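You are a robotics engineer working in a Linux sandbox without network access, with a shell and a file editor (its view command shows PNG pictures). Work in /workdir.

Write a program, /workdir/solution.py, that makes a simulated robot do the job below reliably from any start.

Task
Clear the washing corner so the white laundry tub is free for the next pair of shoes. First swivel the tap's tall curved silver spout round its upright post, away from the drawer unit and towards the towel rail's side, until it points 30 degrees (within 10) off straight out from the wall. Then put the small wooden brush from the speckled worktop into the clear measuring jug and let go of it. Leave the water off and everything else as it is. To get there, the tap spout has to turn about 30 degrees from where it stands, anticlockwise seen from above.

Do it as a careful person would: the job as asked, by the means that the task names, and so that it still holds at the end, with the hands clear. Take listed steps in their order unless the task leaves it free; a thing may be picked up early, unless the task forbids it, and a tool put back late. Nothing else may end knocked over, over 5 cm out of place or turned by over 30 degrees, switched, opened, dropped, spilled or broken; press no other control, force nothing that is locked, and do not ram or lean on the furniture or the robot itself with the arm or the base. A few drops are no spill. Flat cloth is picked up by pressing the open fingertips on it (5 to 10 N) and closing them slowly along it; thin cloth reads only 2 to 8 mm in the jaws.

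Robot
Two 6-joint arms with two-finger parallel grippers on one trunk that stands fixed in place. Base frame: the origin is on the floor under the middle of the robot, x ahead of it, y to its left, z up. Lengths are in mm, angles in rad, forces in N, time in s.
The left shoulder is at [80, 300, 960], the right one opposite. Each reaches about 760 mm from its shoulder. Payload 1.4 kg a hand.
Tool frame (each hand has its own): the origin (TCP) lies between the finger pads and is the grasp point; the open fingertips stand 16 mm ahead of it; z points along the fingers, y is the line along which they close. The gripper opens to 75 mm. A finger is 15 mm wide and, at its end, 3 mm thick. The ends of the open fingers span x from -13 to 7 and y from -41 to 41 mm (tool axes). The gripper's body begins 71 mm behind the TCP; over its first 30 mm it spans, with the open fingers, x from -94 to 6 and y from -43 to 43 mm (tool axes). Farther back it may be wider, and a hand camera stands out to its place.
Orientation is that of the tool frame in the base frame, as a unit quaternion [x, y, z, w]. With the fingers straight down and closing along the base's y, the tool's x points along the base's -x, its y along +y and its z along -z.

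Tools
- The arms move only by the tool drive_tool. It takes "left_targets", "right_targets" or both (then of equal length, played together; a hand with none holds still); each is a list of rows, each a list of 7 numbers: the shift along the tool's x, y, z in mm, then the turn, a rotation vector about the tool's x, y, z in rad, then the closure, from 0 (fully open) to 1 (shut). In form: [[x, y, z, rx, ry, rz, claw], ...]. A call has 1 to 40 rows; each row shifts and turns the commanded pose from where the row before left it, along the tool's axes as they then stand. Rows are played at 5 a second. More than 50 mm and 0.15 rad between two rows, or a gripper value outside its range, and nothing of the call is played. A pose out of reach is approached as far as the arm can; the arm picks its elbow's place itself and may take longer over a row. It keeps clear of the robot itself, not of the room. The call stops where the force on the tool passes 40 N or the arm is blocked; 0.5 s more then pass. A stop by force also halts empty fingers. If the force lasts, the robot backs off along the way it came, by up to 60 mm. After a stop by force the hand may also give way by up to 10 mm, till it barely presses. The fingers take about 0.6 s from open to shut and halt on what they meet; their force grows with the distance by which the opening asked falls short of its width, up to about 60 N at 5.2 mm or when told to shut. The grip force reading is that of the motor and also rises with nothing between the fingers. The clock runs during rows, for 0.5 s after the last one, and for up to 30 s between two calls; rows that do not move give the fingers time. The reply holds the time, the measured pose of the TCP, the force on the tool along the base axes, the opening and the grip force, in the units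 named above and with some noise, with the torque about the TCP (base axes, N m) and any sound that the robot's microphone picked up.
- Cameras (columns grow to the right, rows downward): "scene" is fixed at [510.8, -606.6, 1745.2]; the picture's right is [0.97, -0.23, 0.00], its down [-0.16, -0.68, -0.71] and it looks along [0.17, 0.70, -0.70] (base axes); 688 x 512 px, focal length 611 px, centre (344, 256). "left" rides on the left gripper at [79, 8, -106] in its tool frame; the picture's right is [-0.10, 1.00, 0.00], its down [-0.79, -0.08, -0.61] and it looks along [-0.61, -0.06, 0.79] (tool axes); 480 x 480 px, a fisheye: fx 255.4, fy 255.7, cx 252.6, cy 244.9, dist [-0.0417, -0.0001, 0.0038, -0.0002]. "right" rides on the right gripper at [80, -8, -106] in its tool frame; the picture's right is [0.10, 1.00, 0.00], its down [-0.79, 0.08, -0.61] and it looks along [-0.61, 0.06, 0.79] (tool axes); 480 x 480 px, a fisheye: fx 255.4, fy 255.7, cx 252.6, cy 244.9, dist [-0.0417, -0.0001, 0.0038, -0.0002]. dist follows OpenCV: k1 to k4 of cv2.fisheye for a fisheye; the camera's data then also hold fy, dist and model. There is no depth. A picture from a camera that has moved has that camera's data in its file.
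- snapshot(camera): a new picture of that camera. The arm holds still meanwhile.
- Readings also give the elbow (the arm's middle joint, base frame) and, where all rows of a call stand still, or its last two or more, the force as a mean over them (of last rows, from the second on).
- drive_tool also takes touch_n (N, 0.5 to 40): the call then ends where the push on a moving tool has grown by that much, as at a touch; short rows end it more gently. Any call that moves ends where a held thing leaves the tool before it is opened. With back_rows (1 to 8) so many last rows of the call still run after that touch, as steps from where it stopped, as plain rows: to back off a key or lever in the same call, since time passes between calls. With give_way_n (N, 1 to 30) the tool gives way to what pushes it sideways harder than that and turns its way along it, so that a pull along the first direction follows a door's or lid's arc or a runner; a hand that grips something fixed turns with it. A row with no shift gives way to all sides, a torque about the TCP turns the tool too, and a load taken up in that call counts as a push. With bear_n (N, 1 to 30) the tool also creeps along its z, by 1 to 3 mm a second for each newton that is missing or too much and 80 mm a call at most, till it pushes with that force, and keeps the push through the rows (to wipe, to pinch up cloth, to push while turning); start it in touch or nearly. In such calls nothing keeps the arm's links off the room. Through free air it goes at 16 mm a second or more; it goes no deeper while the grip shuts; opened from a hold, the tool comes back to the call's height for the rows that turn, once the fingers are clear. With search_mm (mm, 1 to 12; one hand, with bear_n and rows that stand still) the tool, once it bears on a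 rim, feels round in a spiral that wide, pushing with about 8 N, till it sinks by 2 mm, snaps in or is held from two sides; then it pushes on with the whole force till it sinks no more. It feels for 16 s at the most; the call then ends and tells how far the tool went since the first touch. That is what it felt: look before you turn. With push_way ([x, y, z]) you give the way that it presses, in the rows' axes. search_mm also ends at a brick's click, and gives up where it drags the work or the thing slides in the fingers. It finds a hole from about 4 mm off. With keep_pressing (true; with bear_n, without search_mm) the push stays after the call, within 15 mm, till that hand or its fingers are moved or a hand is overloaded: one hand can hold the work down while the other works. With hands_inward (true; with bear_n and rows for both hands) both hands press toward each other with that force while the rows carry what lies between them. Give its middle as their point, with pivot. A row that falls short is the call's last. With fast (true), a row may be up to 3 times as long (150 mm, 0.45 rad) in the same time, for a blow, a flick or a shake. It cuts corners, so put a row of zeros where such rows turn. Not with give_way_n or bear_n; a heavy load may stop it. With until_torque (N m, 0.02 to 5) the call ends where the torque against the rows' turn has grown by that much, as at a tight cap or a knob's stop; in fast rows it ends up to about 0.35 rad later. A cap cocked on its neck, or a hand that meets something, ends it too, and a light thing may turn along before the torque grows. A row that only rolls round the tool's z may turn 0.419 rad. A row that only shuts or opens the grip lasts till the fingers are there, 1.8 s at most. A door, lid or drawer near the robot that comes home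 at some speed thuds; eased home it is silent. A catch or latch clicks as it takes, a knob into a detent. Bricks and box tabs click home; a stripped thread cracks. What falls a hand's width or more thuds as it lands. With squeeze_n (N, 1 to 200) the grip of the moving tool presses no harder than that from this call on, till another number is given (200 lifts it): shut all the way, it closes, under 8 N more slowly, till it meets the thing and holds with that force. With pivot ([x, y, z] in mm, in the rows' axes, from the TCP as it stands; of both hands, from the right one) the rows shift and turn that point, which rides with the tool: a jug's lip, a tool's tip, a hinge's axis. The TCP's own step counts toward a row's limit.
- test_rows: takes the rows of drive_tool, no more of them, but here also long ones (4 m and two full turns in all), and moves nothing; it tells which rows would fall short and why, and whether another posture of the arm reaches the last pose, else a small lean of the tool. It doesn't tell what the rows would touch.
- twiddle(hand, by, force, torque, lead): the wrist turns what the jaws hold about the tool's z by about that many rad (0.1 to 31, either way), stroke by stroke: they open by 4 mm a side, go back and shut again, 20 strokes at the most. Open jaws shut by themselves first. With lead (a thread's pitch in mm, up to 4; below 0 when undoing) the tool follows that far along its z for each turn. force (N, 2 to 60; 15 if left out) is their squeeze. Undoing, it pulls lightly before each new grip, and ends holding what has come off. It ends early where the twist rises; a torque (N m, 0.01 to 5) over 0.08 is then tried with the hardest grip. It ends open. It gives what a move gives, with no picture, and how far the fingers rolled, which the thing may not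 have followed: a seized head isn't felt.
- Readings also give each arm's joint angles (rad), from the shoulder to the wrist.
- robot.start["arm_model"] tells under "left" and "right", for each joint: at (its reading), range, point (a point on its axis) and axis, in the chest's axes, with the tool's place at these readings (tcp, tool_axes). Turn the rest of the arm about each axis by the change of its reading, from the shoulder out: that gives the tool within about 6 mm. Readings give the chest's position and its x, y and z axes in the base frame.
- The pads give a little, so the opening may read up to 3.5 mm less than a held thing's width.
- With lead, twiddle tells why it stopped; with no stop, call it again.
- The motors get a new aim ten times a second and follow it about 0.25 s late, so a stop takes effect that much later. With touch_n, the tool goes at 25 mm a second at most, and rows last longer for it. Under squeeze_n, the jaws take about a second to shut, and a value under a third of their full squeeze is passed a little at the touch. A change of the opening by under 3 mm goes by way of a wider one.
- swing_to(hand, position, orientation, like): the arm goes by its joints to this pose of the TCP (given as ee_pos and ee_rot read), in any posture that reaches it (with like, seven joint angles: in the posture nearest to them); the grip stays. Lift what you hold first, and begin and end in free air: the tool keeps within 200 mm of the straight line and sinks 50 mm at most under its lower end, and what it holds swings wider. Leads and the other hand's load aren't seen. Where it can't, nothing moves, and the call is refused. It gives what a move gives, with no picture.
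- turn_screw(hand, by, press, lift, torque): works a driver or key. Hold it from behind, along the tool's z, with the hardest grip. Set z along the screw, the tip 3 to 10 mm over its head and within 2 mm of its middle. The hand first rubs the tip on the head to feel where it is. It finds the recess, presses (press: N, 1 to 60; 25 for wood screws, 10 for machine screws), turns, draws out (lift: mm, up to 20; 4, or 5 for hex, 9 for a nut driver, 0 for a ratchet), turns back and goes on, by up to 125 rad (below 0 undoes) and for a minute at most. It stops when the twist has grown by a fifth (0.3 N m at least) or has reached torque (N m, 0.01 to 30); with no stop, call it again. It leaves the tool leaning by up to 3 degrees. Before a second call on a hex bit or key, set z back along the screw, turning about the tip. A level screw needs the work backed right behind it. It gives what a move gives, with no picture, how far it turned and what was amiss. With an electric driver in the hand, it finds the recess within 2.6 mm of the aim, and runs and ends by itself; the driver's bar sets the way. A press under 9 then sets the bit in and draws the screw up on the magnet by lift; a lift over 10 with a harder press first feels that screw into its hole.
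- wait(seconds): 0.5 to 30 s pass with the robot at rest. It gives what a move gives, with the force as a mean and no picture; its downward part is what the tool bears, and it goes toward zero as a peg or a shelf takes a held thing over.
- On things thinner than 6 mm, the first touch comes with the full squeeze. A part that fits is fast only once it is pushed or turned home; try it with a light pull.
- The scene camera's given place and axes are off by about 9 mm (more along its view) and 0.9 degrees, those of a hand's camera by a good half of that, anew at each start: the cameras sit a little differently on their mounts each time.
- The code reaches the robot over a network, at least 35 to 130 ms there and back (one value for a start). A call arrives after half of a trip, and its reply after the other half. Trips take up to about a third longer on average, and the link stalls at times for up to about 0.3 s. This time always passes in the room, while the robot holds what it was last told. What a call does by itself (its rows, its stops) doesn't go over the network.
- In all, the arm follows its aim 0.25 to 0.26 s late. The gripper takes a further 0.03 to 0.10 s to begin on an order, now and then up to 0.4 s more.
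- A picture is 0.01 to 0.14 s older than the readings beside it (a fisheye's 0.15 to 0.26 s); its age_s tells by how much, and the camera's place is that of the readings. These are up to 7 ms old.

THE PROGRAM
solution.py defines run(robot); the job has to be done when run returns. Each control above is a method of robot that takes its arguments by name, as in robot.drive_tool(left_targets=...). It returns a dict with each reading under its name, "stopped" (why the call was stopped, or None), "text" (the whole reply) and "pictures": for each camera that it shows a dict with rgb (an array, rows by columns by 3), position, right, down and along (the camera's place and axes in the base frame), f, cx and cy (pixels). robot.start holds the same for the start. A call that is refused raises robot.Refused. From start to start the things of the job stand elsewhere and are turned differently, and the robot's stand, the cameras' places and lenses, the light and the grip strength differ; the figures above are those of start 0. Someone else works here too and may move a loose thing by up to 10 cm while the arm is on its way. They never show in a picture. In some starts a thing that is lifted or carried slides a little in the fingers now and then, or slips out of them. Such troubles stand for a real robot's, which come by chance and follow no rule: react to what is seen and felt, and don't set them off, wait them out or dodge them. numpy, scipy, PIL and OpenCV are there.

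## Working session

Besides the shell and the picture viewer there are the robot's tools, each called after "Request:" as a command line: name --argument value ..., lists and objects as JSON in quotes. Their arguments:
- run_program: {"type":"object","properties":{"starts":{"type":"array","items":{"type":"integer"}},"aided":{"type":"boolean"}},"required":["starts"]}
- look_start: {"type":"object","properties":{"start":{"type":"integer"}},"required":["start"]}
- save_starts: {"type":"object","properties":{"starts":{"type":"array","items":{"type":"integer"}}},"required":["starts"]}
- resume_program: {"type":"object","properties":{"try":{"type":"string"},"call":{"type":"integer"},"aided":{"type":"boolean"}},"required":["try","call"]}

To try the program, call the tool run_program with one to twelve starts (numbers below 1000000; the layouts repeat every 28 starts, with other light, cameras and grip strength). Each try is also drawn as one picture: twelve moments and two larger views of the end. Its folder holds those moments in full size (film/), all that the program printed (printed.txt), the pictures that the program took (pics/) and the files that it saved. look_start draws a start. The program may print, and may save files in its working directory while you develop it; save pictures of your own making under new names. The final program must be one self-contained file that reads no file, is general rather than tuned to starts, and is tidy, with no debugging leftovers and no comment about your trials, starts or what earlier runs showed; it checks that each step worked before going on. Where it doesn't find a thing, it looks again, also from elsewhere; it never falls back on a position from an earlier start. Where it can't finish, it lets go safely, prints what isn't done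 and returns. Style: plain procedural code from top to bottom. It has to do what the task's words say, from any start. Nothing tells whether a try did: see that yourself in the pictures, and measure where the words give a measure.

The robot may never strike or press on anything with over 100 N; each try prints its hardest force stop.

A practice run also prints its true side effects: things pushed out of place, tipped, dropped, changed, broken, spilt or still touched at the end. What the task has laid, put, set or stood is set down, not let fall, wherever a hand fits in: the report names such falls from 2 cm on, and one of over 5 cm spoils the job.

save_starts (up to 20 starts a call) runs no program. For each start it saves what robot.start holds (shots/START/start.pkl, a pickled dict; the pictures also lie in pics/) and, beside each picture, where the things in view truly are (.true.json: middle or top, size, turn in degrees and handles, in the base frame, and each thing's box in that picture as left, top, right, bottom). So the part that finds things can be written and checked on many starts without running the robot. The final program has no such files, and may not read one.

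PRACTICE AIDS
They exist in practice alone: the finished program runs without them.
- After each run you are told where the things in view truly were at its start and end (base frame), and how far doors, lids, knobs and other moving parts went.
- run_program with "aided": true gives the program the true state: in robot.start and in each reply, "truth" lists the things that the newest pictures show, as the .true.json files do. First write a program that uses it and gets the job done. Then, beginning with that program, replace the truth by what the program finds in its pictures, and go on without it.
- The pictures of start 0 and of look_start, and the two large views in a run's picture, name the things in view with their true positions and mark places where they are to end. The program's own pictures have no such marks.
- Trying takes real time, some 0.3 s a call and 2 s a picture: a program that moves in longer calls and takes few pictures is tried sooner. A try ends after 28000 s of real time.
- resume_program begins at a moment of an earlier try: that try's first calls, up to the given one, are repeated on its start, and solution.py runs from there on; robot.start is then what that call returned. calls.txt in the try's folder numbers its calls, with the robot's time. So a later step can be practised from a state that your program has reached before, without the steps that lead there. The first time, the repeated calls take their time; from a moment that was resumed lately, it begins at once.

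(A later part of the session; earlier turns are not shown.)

View /workdir/pics/m0.png

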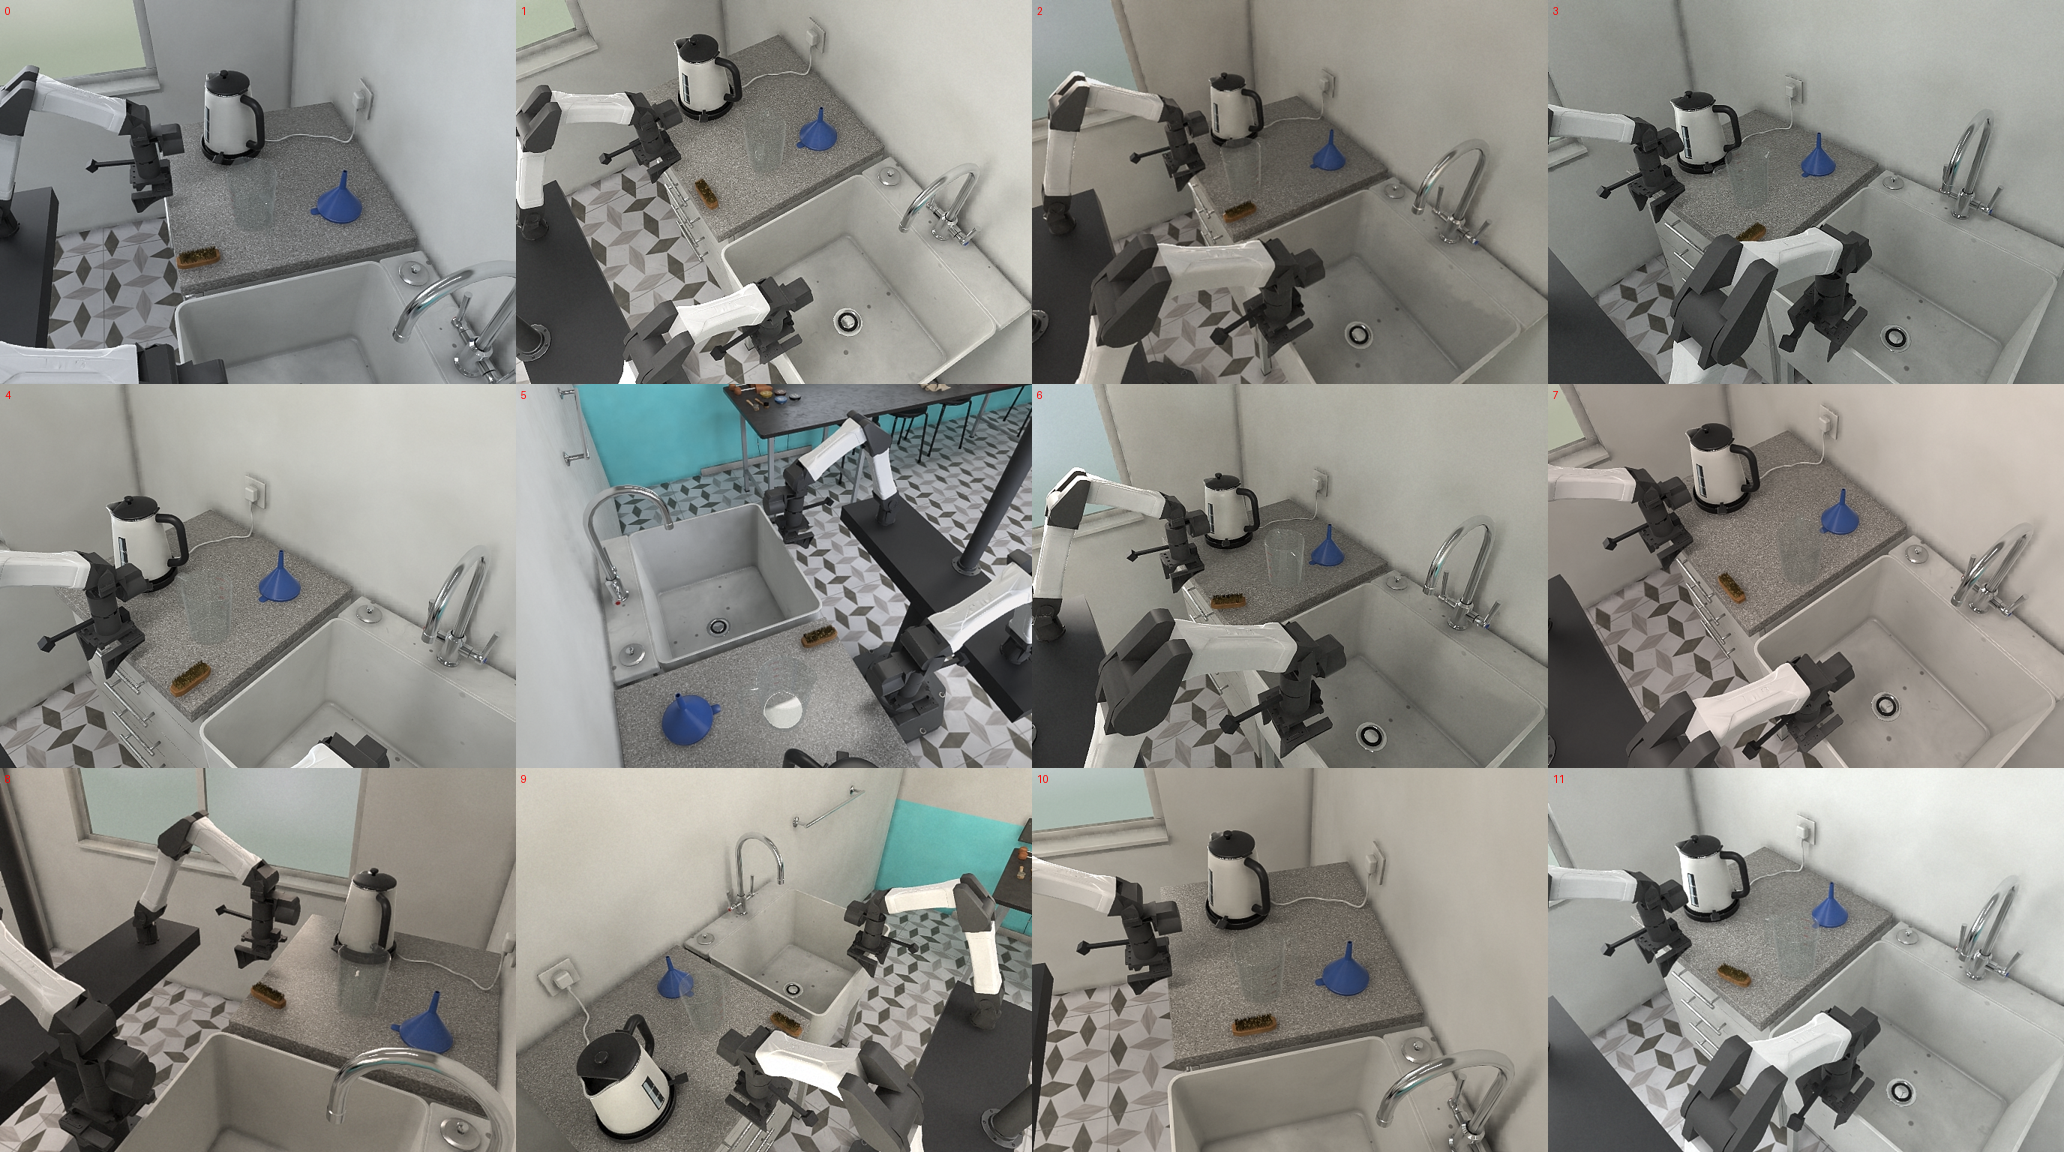

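View /workdir/pics/m12.png

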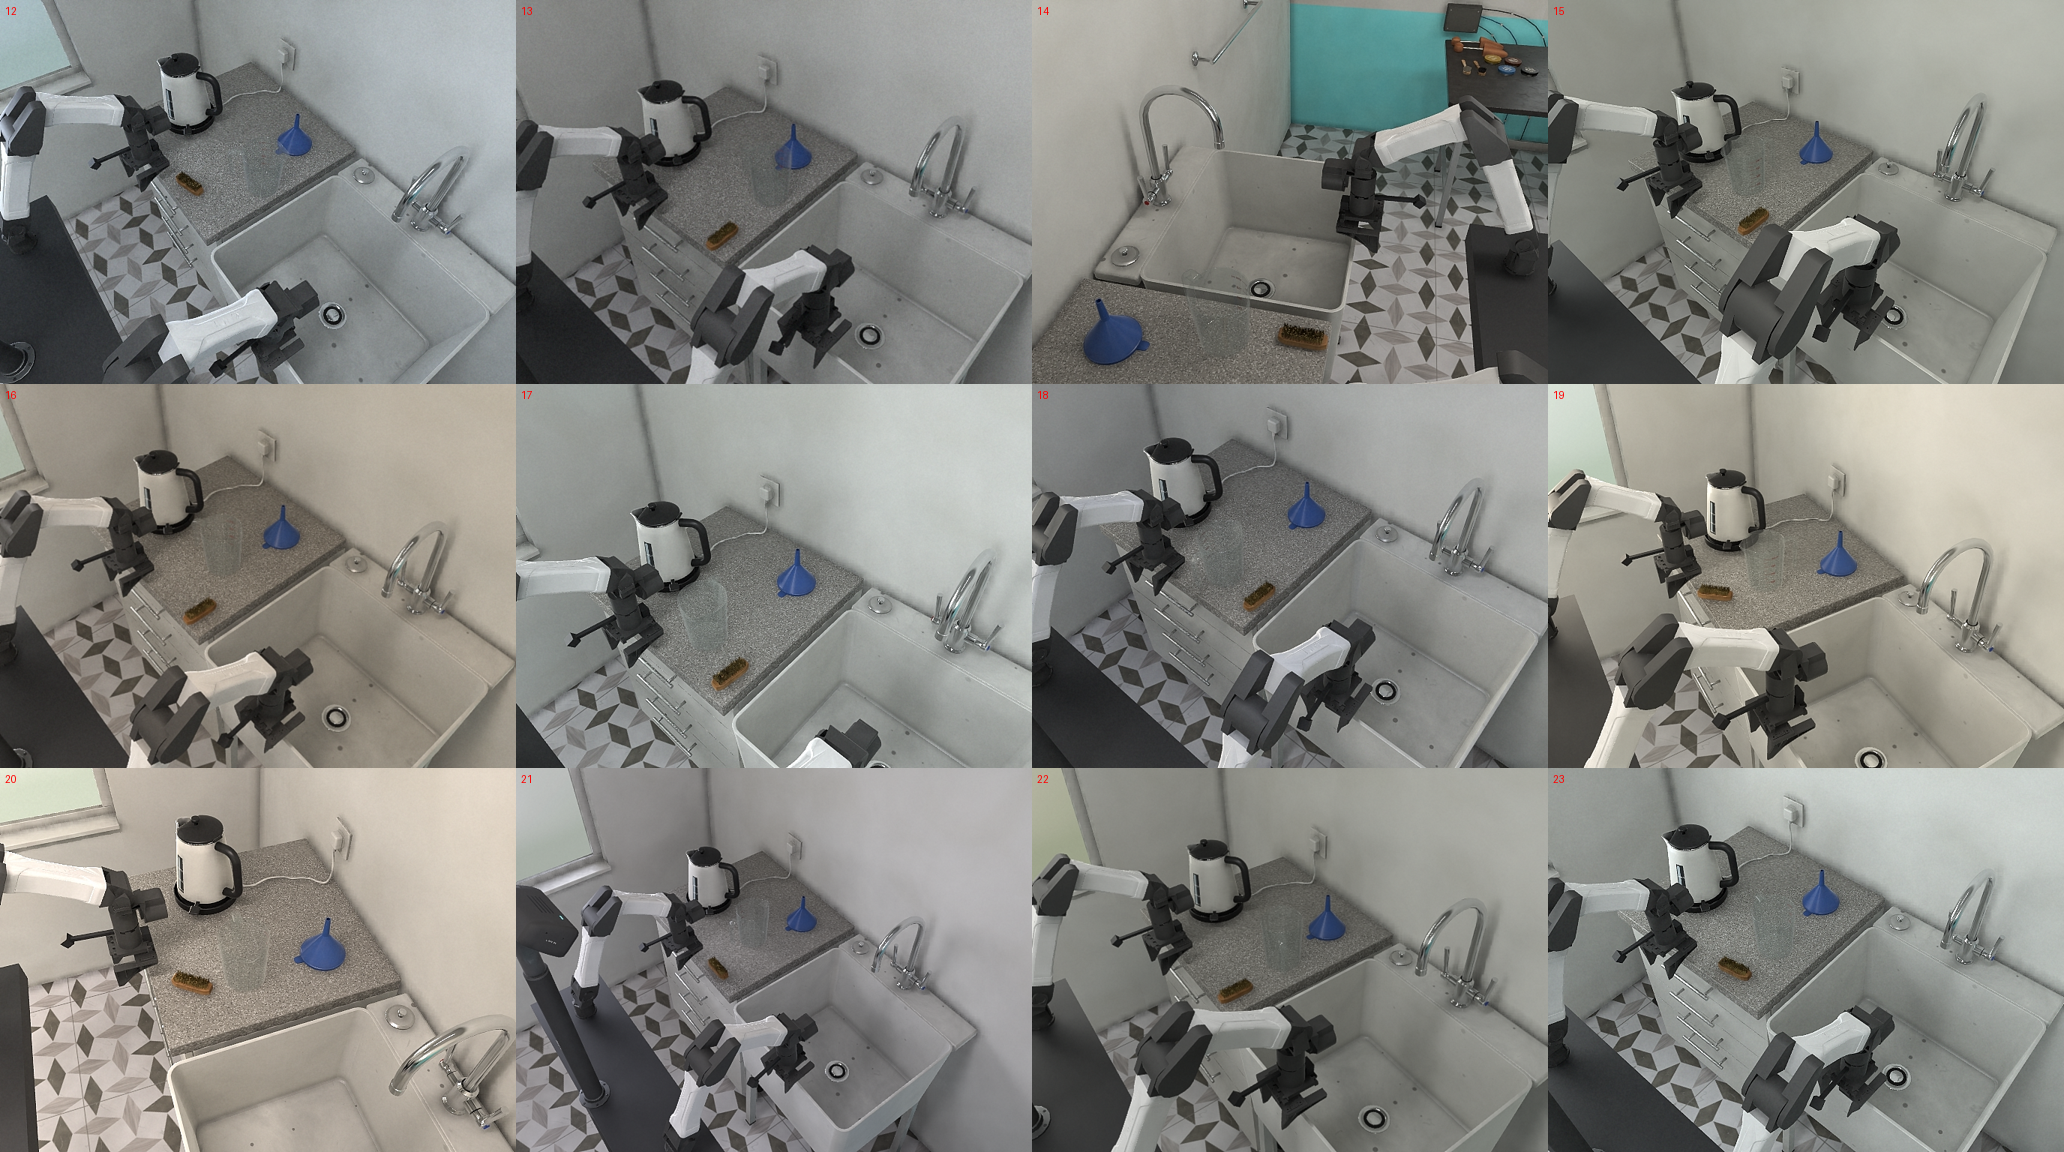

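View /workdir/pics/m24.png

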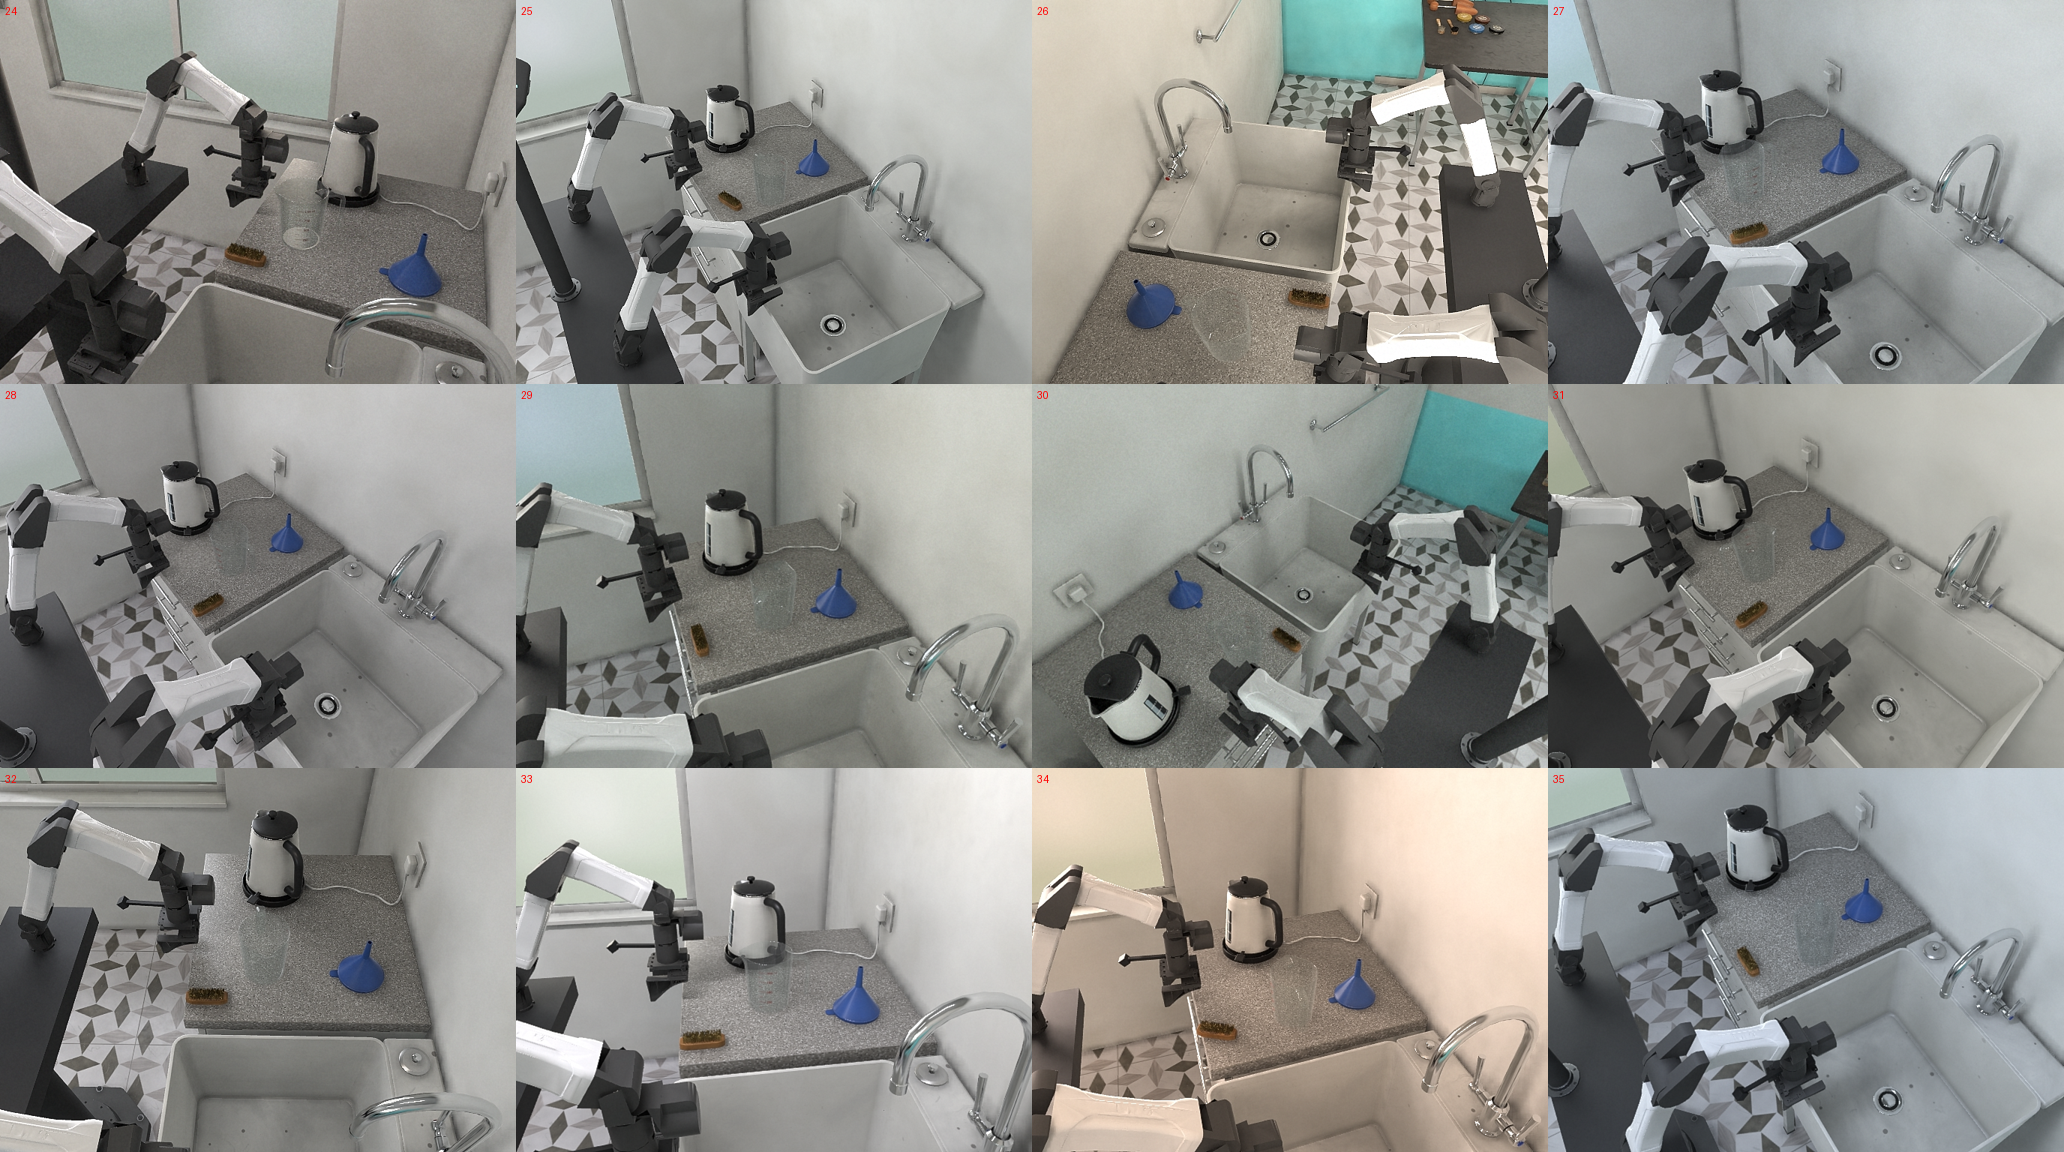

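```bash
cd /workdir; cat > m2.py <<'E'
import json,pickle,glob
import numpy as np
from PIL import Image, ImageDraw
W=Image.new('RGB',(480*4,480*2))
for i,s in enumerate([0,2,4,7,13,18,24,27]):
    im=Image.fromarray(pickle.load(open(f'shots/{s}/start.pkl','rb'))['pictures']['left']['rgb'])
    W.paste(im,((i%4)*480,(i//4)*480))
W.save('pics/left.png')
W=Image.new('RGB',(480*4,480*2))
for i,s in enumerate([0,6,8,14,19,24,32,33]):
    im=Image.fromarray(pickle.load(open(f'shots/{s}/start.pkl','rb'))['pictures']['scene']['rgb'])
    t=[t for t in json.load(open(f'shots/{s}/pics/000_scene.true.json'))['things'] if t['name']=='measuring jug'][0]
    b=t['box']; cx=(b[0]+b[2])//2; cy=(b[1]+b[3])//2
    W.paste(im.crop((cx-80,cy-80,cx+80,cy+80)).resize((480,480),Image.BICUBIC),((i%4)*480,(i//4)*480))
W.save('pics/jugs.png')
E
python3 m2.py; cat shots/0/pics/000_left.true.json
```

```text
{"time_s": 0.0, "things": [{"name": "tap spout", "centre": [917.0, -300.0, 1130.0], "handles": [[805.0, -300.0, 1093.0]], "moves": "turns", "axis": [0.0, 0.0, 1.0], "pivot": [995.0, -300.0, 950.0], "now": 0.0, "shut_open": [0.0, 60.0], "box": [1, 384, 133, 503]}, {"name": "suede brush", "centre": [520.0, 70.0, 885.0], "size": [100.0, 34.0, 31.0], "yaw": -180.0, "tilt": 0, "foot_top_z": [870.0, 901.0], "box": [38, 310, 109, 382]}, {"name": "measuring jug", "centre": [677.0, 159.0, 942.0], "size": [173.0, 120.0, 145.0], "yaw": -77.0, "tilt": 0, "foot_top_z": [870.0, 1015.0], "handles": [[695.0, 80.0, 950.0]], "box": [113, 401, 200, 486]}, {"name": "kettle switch", "centre": [623.0, 369.0, 908.0], "handles": [[621.0, 365.0, 912.0]], "moves": "turns", "axis": [0.87, -0.5, 0.0], "pivot": [643.0, 403.0, 908.0], "now": 0.0, "shut_open": [0.0, 14.0]}, {"name": "kettle base", "centre": [679.0, 466.0, 881.0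], "size": [179.0, 179.0, 23.0], "yaw": -60.0, "tilt": 0, "foot_top_z": [870.0, 893.0], "box": [383, 329, 447, 375]}, {"name": "top drawer", "centre": [692.0, 310.0, 744.0], "handles": [[460.0, 310.0, 761.0]], "moves": "slides", "axis": [-1.0, 0.0, 0.0], "now": 0.0, "shut_open": [0.0, 445.0], "box": [64, 196, 474, 289]}, {"name": "kettle", "centre": [695.0, 438.0, 984.0], "size": [219.0, 156.0, 196.0], "yaw": -60.0, "tilt": 0, "foot_top_z": [886.0, 1082.0], "handles": [[742.0, 357.0, 999.0]], "box": [294, 315, 521, 519]}, {"name": "kettle lid", "centre": [681.0, 463.0, 1085.0], "handles": [[673.0, 477.0, 1108.0]], "moves": "turns", "axis": [0.87, 0.5, 0.0], "pivot": [710.0, 412.0, 1085.0], "now": -0.0, "shut_open": [0.0, 82.0]}, {"name": "second drawer", "centre": [692.0, 310.0, 609.0], "handles": [[460.0, 310.0, 625.0]], "moves": "slides", "axis": [-1.0, 0.0, 0.0], "now": 0.0, "shut_open": [0.0, 445.0], "box": [90, 166, 439, 246]}]}
```

View /workdir/pics/left.png

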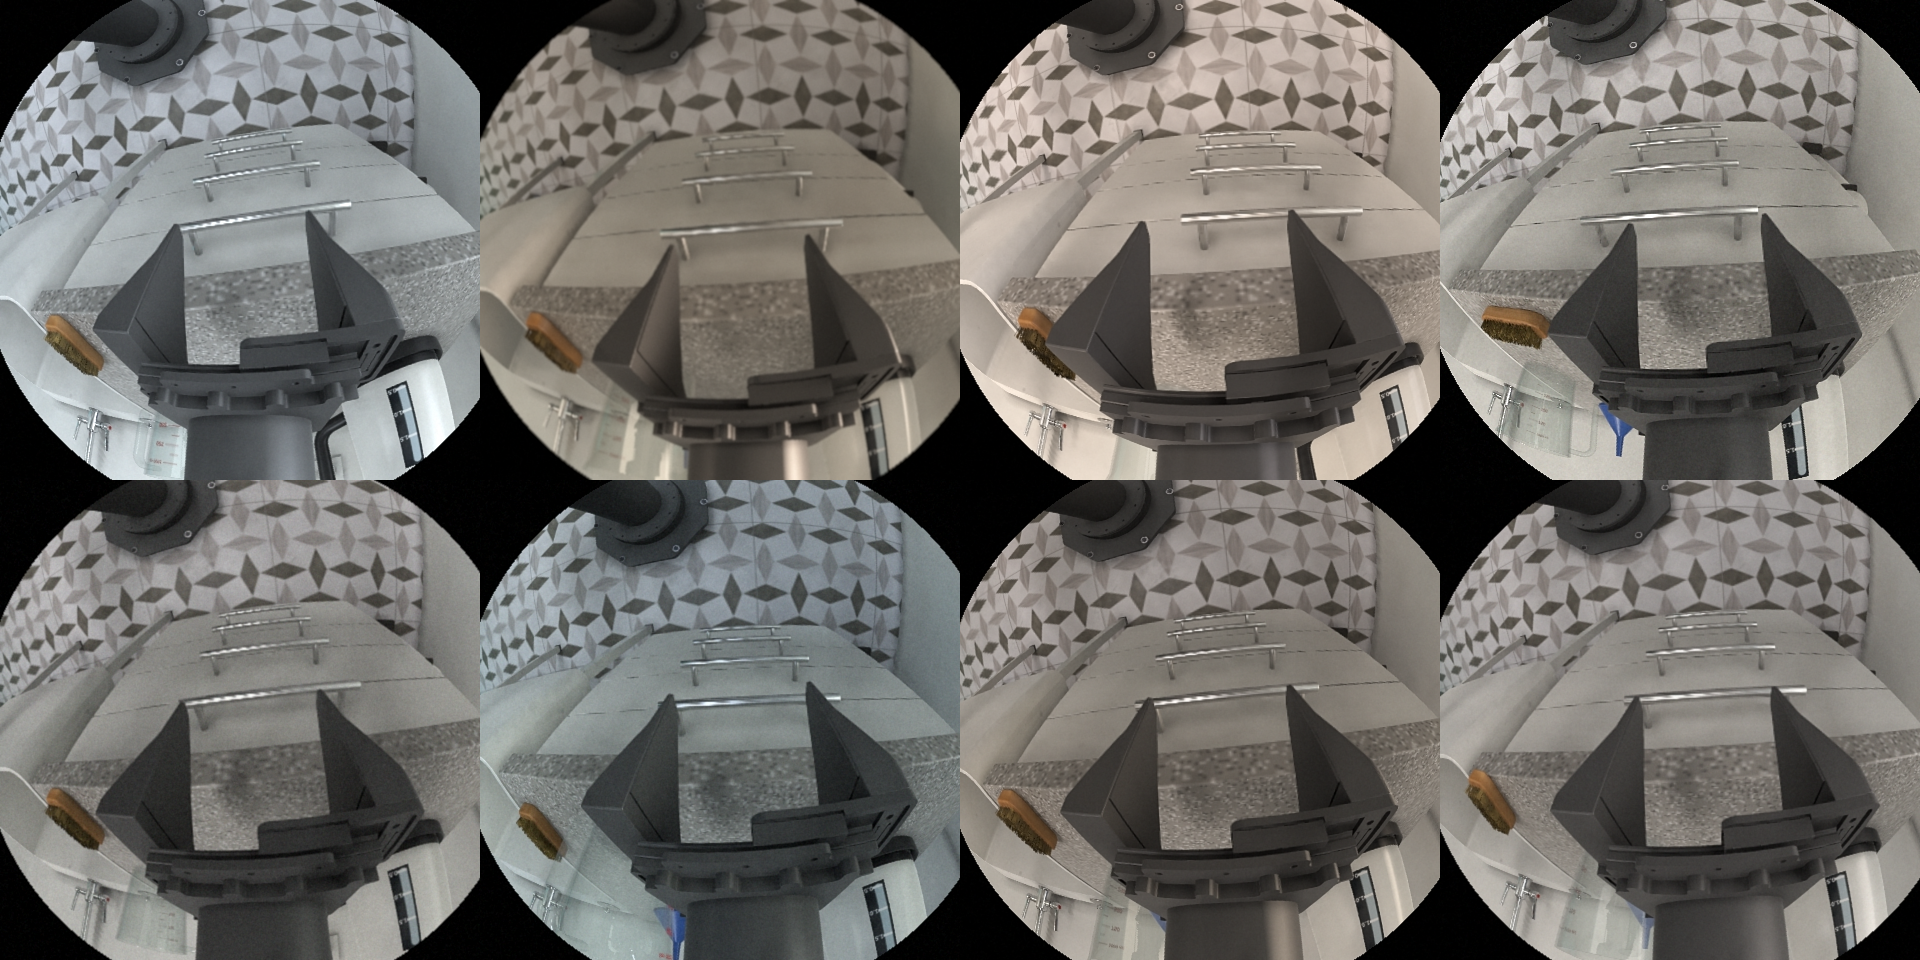

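View /workdir/pics/jugs.png

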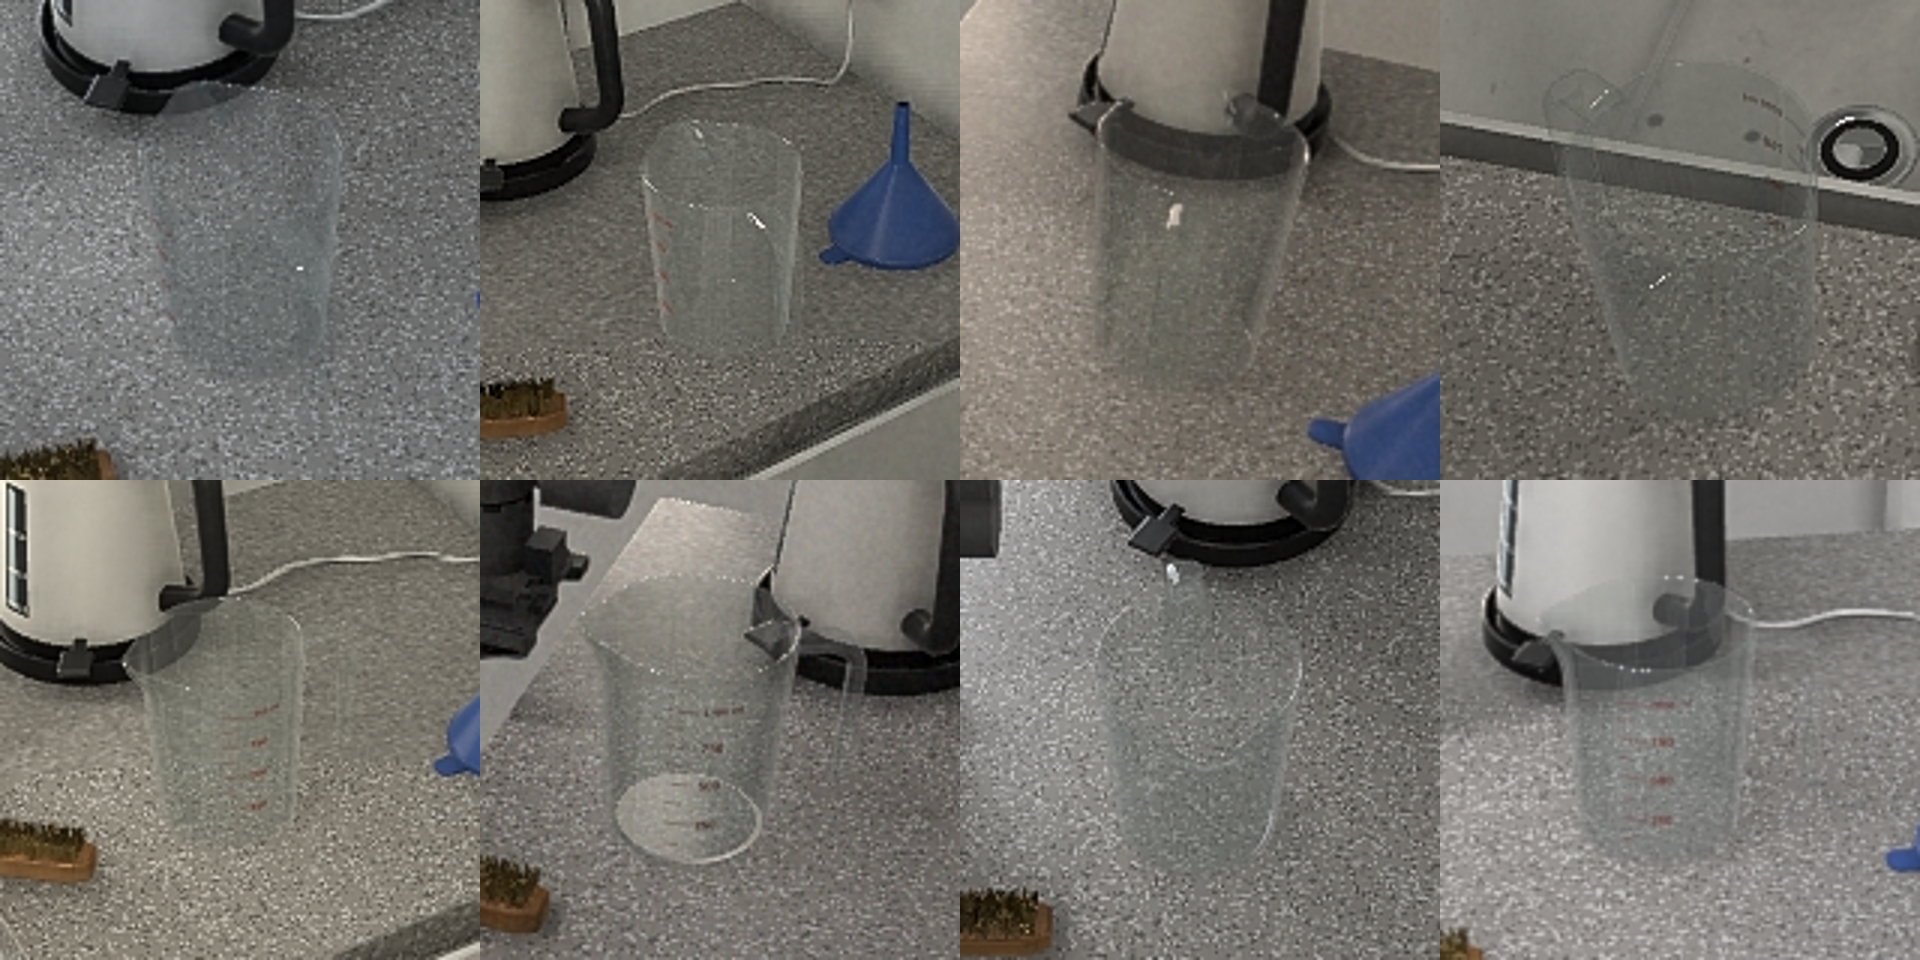

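```bash
mkdir -p /workdir/dev; cd /workdir; mv summ.py m2.py dev/; cat > dev/lib.py <<'E'
import numpy as np, cv2, pickle
from scipy.spatial.transform import Rotation as Rot
from scipy.optimize import least_squares

def unit(v):
    v=np.asarray(v,float); return v/np.linalg.norm(v)
def rotv(v): return cv2.Rodrigues(np.asarray(v,float))[0]
def logr(R): return Rot.from_matrix(R).as_rotvec()
def pose_of(r,h): return np.array(r[h+'_ee_pos'],float), Rot.from_quat(r[h+'_ee_rot']).as_matrix()
def make_arm(start,h):
    m=start['arm_model'][h]; k=[0,1,3,4,5,6]
    c=np.array(start['chest position'],float)
    return dict(at=np.array(m['at'])[k],lim=np.array(m['range'])[k],pt=np.array(m['point'])[k]+c,
                ax=np.array([unit(m['axis'][i]) for i in k]),tcp=np.array(m['tcp'])+c,
                R=Rot.from_matrix(np.array(m['tool_axes']).T).as_matrix())
def fk(a,q):
    R=np.eye(3); t=np.zeros(3); P=[];A=[]
    for i in range(6):
        P.append(R@a['pt'][i]+t); A.append(R@a['ax'][i])
        Ri=rotv(a['ax'][i]*(q[i]-a['at'][i]))
        t=t+R@(a['pt'][i]-Ri@a['pt'][i]); R=R@Ri
    return R@a['tcp']+t,R@a['R'],np.array(P),np.array(A)
def ik(a,p,R,q0=None,margin=0.03,it=60):
    q=a['at'].copy() if q0 is None else np.array(q0,float)
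    for _ in range(it):
        pp,RR,P,A=fk(a,q)
        e=np.r_[p-pp,200*cv2.Rodrigues(R@RR.T)[0].ravel()]
        if np.linalg.norm(e)<0.1: break
        J=np.r_[np.cross(A,pp-P).T,200*A.T]
        dq=np.linalg.solve(J.T@J+50*np.eye(6),J.T@e)
        q=np.clip(q+dq*min(1,0.4/np.abs(dq).max()),a['lim'][:,0]+margin,a['lim'][:,1]-margin)
    return q,np.linalg.norm(e)
def tool_R(az,lean,roll=0):
    """az: heading deg, lean from vertical deg (outward), roll about tool z deg"""
    R0=np.diag([-1.,1,-1])
    return rotv([0,0,np.radians(az)])@rotv([0,-np.radians(lean),0])@R0@rotv([0,0,np.radians(roll)])
def cam_R(c): return np.array([c['right'],c['down'],c['along']],float).T
def project(c,X):
    d=(np.asarray(X,float)-c['position'])@cam_R(c)
    if c.get('model')=='fisheye':
        r=np.hypot(d[...,0],d[...,1])+1e-9; th=np.arctan2(r,d[...,2]); k=c['dist']; t2=th*th
        s=th*(1+t2*(k[0]+t2*(k[1]+t2*(k[2]+t2*k[3]))))/r
        return np.stack([c['cx']+c['f']*s*d[...,0],c['cy']+c['fy']*s*d[...,1]],-1)
    return np.stack([c['cx']+c['f']*d[...,0]/d[...,2],c['cy']+c['f']*d[...,1]/d[...,2]],-1)
def rays(c,uv):
    uv=np.asarray(uv,float)
    x=(uv[...,0]-c['cx'])/c['f']; y=(uv[...,1]-c['cy'])/c.get('fy',c['f'])
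    if c.get('model')=='fisheye':
        r=np.hypot(x,y)+1e-9; th=r.copy(); k=c['dist']
        for _ in range(8):
            t2=th*th; th=r/(1+t2*(k[0]+t2*(k[1]+t2*(k[2]+t2*k[3]))))
        d=np.stack([np.sin(th)*x/r,np.sin(th)*y/r,np.cos(th)],-1)
    else:
        d=np.stack([x,y,np.ones_like(x)],-1); d/=np.linalg.norm(d,axis=-1,keepdims=True)
    return d@cam_R(c).T
def on_plane(c,uv,z):
    d=rays(c,uv); return c['position']+d*((z-c['position'][2])/d[...,2])[...,None]
E
cat > dev/reach.py <<'E'
import sys; sys.path.insert(0,'dev')
from lib import *
st=pickle.load(open('shots/0/start.pkl','rb'))
L=make_arm(st,'left'); Rr=make_arm(st,'right')
print(fk(L,L['at'])[:2])
# max fingertip reach for right arm
from scipy.optimize import minimize
def tip(q): 
    p,R,_,_=fk(Rr,q); return p+R@[0,0,16],R
for tgt in ([805,-300,1090],[830,-395,1090],[830,-445,1090]):
    for roll in (0,90,-90,115):
      ok=[]
      for lean in range(60,130,2):
        az=np.degrees(np.arctan2(tgt[1]+300,tgt[0]-60))
        R=tool_R(az,lean,roll)
        q,e=ik(Rr,np.array(tgt)-R@[0,0,16],R,margin=0.0)
        ok.append((round(e,1),lean,np.round(q,2)))
      print(tgt,roll,min(ok,key=lambda a:a[0]),[o[1] for o in ok if o[0]<1])
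for r in (450,500,550,600,650,680):
  for z in (885,985,1050):
    out=[]
    for roll in (0,60,90,115):
        for lean in range(-30,100,2):
            R=tool_R(0,lean,roll)
            q,e=ik(L,np.array([80+r,300,z]),R)
            if e<1: break
        out.append(lean)
    print(r,z,out)
E
python3 dev/reach.py
```

```text
(array([397.5, 300.1, 884.9]), array([[-0.99995247,  0.00908682,  0.00353386],
       [ 0.00911289,  0.99993084,  0.00743389],
       [-0.00346607,  0.00746574, -0.99996612]]))
[805, -300, 1090] 0 (np.float64(0.0), 84, array([-0.  ,  1.11,  0.36,  0.2 ,  1.57, -0.  ])) [84, 86, 88, 90, 92, 94, 96, 98, 100, 102, 104, 106, 108, 110, 112, 114, 116, 118, 120, 122, 124, 126, 128]
[805, -300, 1090] 90 (np.float64(0.0), 76, array([-0.08,  1.12,  0.37,  0.32,  1.5 ,  1.55])) [76, 78, 80, 82, 84, 86, 88, 90, 92, 94, 96, 98, 100, 102, 104, 106, 108, 110, 112, 114, 116, 118, 120, 122, 124]
[805, -300, 1090] -90 (np.float64(0.0), 76, array([ 0.08,  1.12,  0.38,  0.32,  1.65, -1.55])) [76, 78, 80, 82, 84, 86, 88, 90, 92, 94, 96, 98, 100, 102, 104, 106, 108, 110, 112, 114, 116, 118, 120, 122, 124]
[805, -300, 1090] 115 (np.float64(0.0), 74, array([-0.07,  1.04,  0.58,  0.23,  1.5 ,  1.99])) [72, 74, 76, 78, 80, 82, 84, 86, 88, 90, 92, 94, 96, 98, 100, 102, 104, 106, 108, 110, 112, 114, 116, 118, 120]
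[830, -395, 1090] 0 (np.float64(0.0), 98, array([-0.12,  1.22,  0.4 , -0.19,  1.57, -0.  ])) [98, 100, 102, 104, 106, 108, 110, 112, 114, 116, 118, 120, 122]
[830, -395, 1090] 90 (np.float64(0.0), 96, array([-0.2 ,  1.26,  0.47, -0.26,  1.5 ,  1.58])) [92, 94, 96, 98, 100, 102, 104, 106, 108]
[830, -395, 1090] -90 (np.float64(0.0), 96, array([-0.05,  1.26,  0.47, -0.26,  1.64, -1.58])) [92, 94, 96, 98, 100, 102, 104, 106, 108]
[830, -395, 1090] 115 (np.float64(0.0), 90, array([-0.19,  1.24,  0.46, -0.13,  1.5 ,  2.01])) [86, 88, 90, 92, 94, 96, 98, 100, 102, 104]
[830, -445, 1090] 0 (np.float64(0.0), 108, array([-0.19,  1.31,  0.4 , -0.46,  1.57, -0.  ])) [104, 106, 108, 110, 112, 114, 116]
[830, -445, 1090] 90 (np.float64(3.7), 100, array([-0.26,  1.48,  0.1 , -0.18,  1.5 ,  1.58])) []
[830, -445, 1090] -90 (np.float64(3.7), 100, array([-0.11,  1.33,  0.38, -0.32,  1.64, -1.58])) []
[830, -445, 1090] 115 (np.float64(3.0), 96, array([-0.25,  1.37,  0.32, -0.22,  1.51,  2.01])) []
450 885 [4, 0, -4, -6]
450 985 [14, 12, 8, 6]
450 1050 [24, 20, 16, 14]
500 885 [14, 10, 4, 0]
500 985 [24, 20, 16, 12]
500 1050 [34, 28, 24, 20]
550 885 [26, 20, 16, 10]
550 985 [34, 30, 24, 20]
550 1050 [42, 38, 32, 28]
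600 885 [36, 32, 26, 22]
600 985 [46, 40, 36, 30]
600 1050 [52, 48, 42, 38]
650 885 [48, 44, 38, 34]
650 985 [56, 52, 46, 42]
650 1050 [64, 58, 54, 50]
680 885 [56, 52, 46, 42]
680 985 [64, 60, 54, 50]
680 1050 [70, 66, 62, 56]
```

```bash
cd /workdir; cat > dev/mot.py <<'E'
CMD={}; GRIP={'left':0.0,'right':0.0}; LOG=[]
def init(robot):
    for h in ('left','right'): CMD[h]=pose_of(robot.start,h)
    LOG.append(('start',robot.start))
def rows_to(h,p,R,grip=None,step=35,turn=0.11):
    p0,R0=CMD[h]; w=logr(R0.T@R); p=np.asarray(p,float)
    n=int(max(1,np.ceil(np.linalg.norm(p-p0)/step),np.ceil(np.linalg.norm(w)/turn)))
    if grip is not None: GRIP[h]=grip
    rows=[]
    for i in range(n):
        Ri=R0@rotv(w*i/n)
        rows.append([*map(float,Ri.T@(p-p0)/n),*map(float,w/n),GRIP[h]])
    CMD[h]=(p,R)
    return rows
def move(robot,h,p,R,grip=None,step=35,turn=0.11,still=0,tag='',**kw):
    rows=rows_to(h,p,R,grip,step,turn)+[[0,0,0,0,0,0,GRIP[h]]]*still
    for i in range(0,len(rows),40):
        r=robot.drive_tool(**{h+'_targets':rows[i:i+40]},**kw)
        if r['stopped']: break
    pp,RR=pose_of(r,h)
    print(tag,h,'t',r['time_s'],'err',np.round(pp-p,1),np.round(np.degrees(logr(RR@R.T)),1),'F',r[h+'_wrist_force'],'open',r[h+'_opening'],r[h+'_grip_force'],'stop',r['stopped'],list(r.get('pictures',{})))
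    LOG.append((tag,r))
    return r
def snap(robot,c,tag=''):
    r=robot.snapshot(camera=c); LOG.append((tag,r)); return r
def dump(): pickle.dump(LOG,open('log.pkl','wb'))
E
cat > dev/e1.py <<'E'
def run(robot):
    init(robot)
    r=move(robot,'left',[397,300,1050],tool_R(0,10),tag='up')
    print(r['text']); print(r.keys())
    r=move(robot,'left',[480,180,1100],tool_R(-15,30),tag='v1')
    r=snap(robot,'left','v1'); print(r['text'])
    r=move(robot,'left',[500,180,1120],tool_R(-15,55),tag='v2')
    r=snap(robot,'left','v2')
    r=move(robot,'left',[600,160,1130],tool_R(-15,60),tag='v3')
    r=snap(robot,'left','v3')
    r=move(robot,'left',[450,200,1000],tool_R(-15,45),tag='v4')
    r=snap(robot,'left','v4')
    r=move(robot,'right',[397,-300,1050],tool_R(0,10),tag='up')
    r=move(robot,'right',[600,-300,1080],tool_R(0,60),tag='r1')
    r=snap(robot,'right','r1')
    r=move(robot,'right',[700,-260,1080],tool_R(0,90),tag='r2')
    r=snap(robot,'right','r2')
    r=move(robot,'right',[550,-150,1080],tool_R(45,50),tag='r3')
    r=snap(robot,'right','r3')
    r=snap(robot,'scene','r3')
    dump()
E
cat dev/lib.py dev/mot.py dev/e1.py > solution.py
```

```text
(no output)
```

Request:
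run_program --starts '[0]' --aided true

```text
start 0: the program ran to its end; ended at 16 s after 17 calls; force stops 0; side effects: none; picture: runs/003_start0/film.png
truly, at the start (base frame, mm): tap spout middle [917.0, -300.0, 1130.0], turned to 0.0 degrees (shut 0.0, open 60.0); suede brush middle [520.0, 70.0, 885.0], turned -180.0 degrees; measuring jug middle [677.0, 159.0, 942.0], turned -77.0 degrees; kettle switch middle [623.0, 369.0, 908.0], turned to 0.0 degrees (shut 0.0, open 14.0); kettle base middle [679.0, 466.0, 881.0], turned -60.0 degrees; top drawer middle [692.0, 310.0, 744.0], slid to 0.0 (shut 0.0, open 445.0); kettle middle [695.0, 438.0, 984.0], turned -60.0 degrees; kettle lid middle [681.0, 463.0, 1085.0], turned to -0.0 degrees (shut 0.0, open 82.0); second drawer middle [692.0, 310.0, 609.0], slid to 0.0 (shut 0.0, open 445.0)
truly, at the end (base frame, mm): tap spout middle [917.0, -300.0, 1130.0], turned to 0.0 degrees (shut 0.0, open 60.0); suede brush middle [520.0, 70.0, 885.0], turned -180.0 degrees; measuring jug middle [677.0, 159.0, 942.0], turned -77.0 degrees; kettle switch middle [623.0, 369.0, 908.0], turned to 0.0 degrees (shut 0.0, open 14.0); kettle middle [695.0, 438.0, 984.0], turned -60.0 degrees; kettle lid middle [681.0, 463.0, 1085.0], turned to -0.0 degrees (shut 0.0, open 82.0); top drawer middle [692.0, 310.0, 744.0], slid to 0.0 (shut 0.0, open 445.0); kettle base middle [679.0, 466.0, 881.0], turned -60.0 degrees
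truly, parts that move: tap spout turns from 0 (shut) to 60 (open) degrees: 0 at the start, 0 to 0 on the way, 0 at the end; kettle switch turns from 0 (shut) to 14 (open) degrees: 0 at the start, 0 to 0 on the way, 0 at the end; top drawer slides from 0 (shut) to 445 (open) mm: 0 at the start, 0 to 0 on the way, 0 at the end; kettle lid turns from 0 (shut) to 82 (open) degrees: -0 at the start, -0 to -0 on the way, -0 at the end; second drawer slides from 0 (shut) to 445 (open) mm: 0 at the start, 0 to 0 on the way, 0 at the end; hot tap turns from 0 (shut) to 85 (open) degrees: 0 at the start, 0 to 0 on the way, 0 at the end; cold tap turns from 0 (shut) to 85 (open) degrees: -0 at the start, -0 to -0 on the way, -0 at the end
up left t 1.7 err [ 1.8 -1.5 -3.6] [ 0.2  0.6 -0.2] F [-6.3, 0.7, -4.6] open 75.0 0.1 stop None []
time_s: 1.7
left_ee_pos: [398.8, 298.5, 1046.4]
left_ee_rot: [0.002, 0.997, 0.002, 0.082]
left_wrist_force: [-6.3, 0.7, -4.6]
left_ft_torque: [-0.03, -0.08, 0.01]
left_opening: 75.0
left_grip_force: 0.1
left_joint angles: [0.007, 0.323, 0.0, 1.162, 1.491, 1.576, 0.002]
left_elbow: [164.0, 299.0, 1210.0]
right_ee_pos: [396.3, -300.3, 884.2]
right_ee_rot: [-0.001, 1.0, 0.004, -0.002]
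right_wrist_force: [-1.2, -0.1, 0.8]
right_ft_torque: [0.02, -0.03, 0.02]
right_opening: 75.0
right_grip_force: 0.0
right_joint angles: [-0.003, 0.468, 0.0, 1.628, 1.047, 1.564, -0.003]
right_elbow: [198.9, -300.1, 1196.0]
left joints allow a turn about the tool's z of: [2.094, -2.094]
chest position: [-0.0, -0.0, 959.9]
chest axes: [[1.0, 0.0, 0.0], [0.0, 1.0, 0.0], [0.0, 0.0, 1.0]]
dict_keys(['stopped', 'text', 'time_s', 'left_ee_pos', 'left_ee_rot', 'left_wrist_force', 'left_ft_torque', 'left_opening', 'left_grip_force', 'left_joint angles', 'left_elbow', 'right_ee_pos', 'right_ee_rot', 'right_wrist_force', 'right_ft_torque', 'right_opening', 'right_grip_force', 'right_joint angles', 'right_elbow', "left joints allow a turn about the tool's z of", 'chest position', 'chest axes', 'truth', 'pictures'])
v1 left t 3.2 err [-1.3  0.5  2.1] [-0.3  0.1  0.2] F [0.8, -0.4, 1.1] open 75.0 0.0 stop None []
taken
v2 left t 4.7 err [ 0.3 -2.6 -2.7] [-0.1  0.6 -0.1] F [6.0, -1.5, 3.9] open 75.0 0.0 stop None []
v3 left t 5.9 err [-3.7 -1.4  2.5] [-0.2 -0.3  0.1] F [2.0, 0.0, 2.6] open 75.0 0.1 stop None []
v4 left t 7.7 err [-2.7  0.4 -1.2] [0.  0.6 0.1] F [-2.0, 0.0, -0.5] open 75.0 0.1 stop None []
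up right t 9.4 err [ 0.   0.9 -5.3] [0.1 0.9 0.2] F [-1.1, 1.0, -2.9] open 75.0 0.0 stop None []
r1 right t 11.6 err [-0.5 -0.9  8.5] [-0.  -0.5 -0.2] F [0.2, 0.4, 2.9] open 75.0 0.0 stop None []
r2 right t 13.2 err [-2.4 -1.8  8.6] [-0.1 -0.4  0.1] F [-4.3, -0.3, 1.5] open 75.0 0.1 stop None []
r3 right t 15.8 err [-0.8 -2.2  0.5] [ 0.1 -0.1 -0.5] F [-8.9, -0.5, -6.2] open 75.0 0.1 stop None []
```

```bash
cd /workdir; ls -R runs/003_start0 | head -60; cat runs/003_start0/calls.txt | head -20; cat > dev/sheet.py <<'E'
import sys,pickle,glob
from PIL import Image, ImageDraw
d=sys.argv[1]; pat=sys.argv[2] if len(sys.argv)>2 else '*'
fs=[f for f in sorted(glob.glob(d+'/pics/'+pat+'.png'))]
if len(sys.argv)>3: fs=eval('fs['+sys.argv[3]+']')
n=len(fs); c=min(4,n); W=Image.new('RGB',(480*c,480*((n+c-1)//c)))
for i,f in enumerate(fs):
    im=Image.open(f).convert('RGB'); im.thumbnail((480,480)); ImageDraw.Draw(im).text((3,3),f.split('/')[-1],fill=(255,255,0))
    W.paste(im,((i%c)*480,(i//c)*480))
W.save('pics/sheet.png')
E
python3 dev/sheet.py runs/003_start0 '*' '-8:'
```

```text
runs/003_start0:
calls.txt
film
film.png
log.pkl
pics
printed.txt
solution.py

runs/003_start0/film:
00_0s.png
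01_0s.png
02_6s.png
03_6s.png
04_6s.png
05_12s.png
06_12s.png
07_16s.png
08_16s.png
09_16s.png
10_16s.png
11_16s.png

runs/003_start0/pics:
000_left.json
000_left.png
000_right.json
000_right.png
000_scene.json
000_scene.png
003_left.json
003_left.png
005_left.json
005_left.png
008_left.json
008_left.png
010_left.json
010_left.png
014_right.json
014_right.png
016_right.json
016_right.png
018_right.json
018_right.png
019_scene.json
019_scene.png
1 1.7 s drive_tool
2 3.2 s drive_tool
3 3.3 s snapshot
4 4.7 s drive_tool
5 4.7 s snapshot
6 5.9 s drive_tool
7 6.0 s snapshot
8 7.7 s drive_tool
9 7.8 s snapshot
10 9.4 s drive_tool
11 11.6 s drive_tool
12 11.6 s snapshot
13 13.2 s drive_tool
14 13.3 s snapshot
15 15.8 s drive_tool
16 15.9 s snapshot
17 16.0 s snapshot
```

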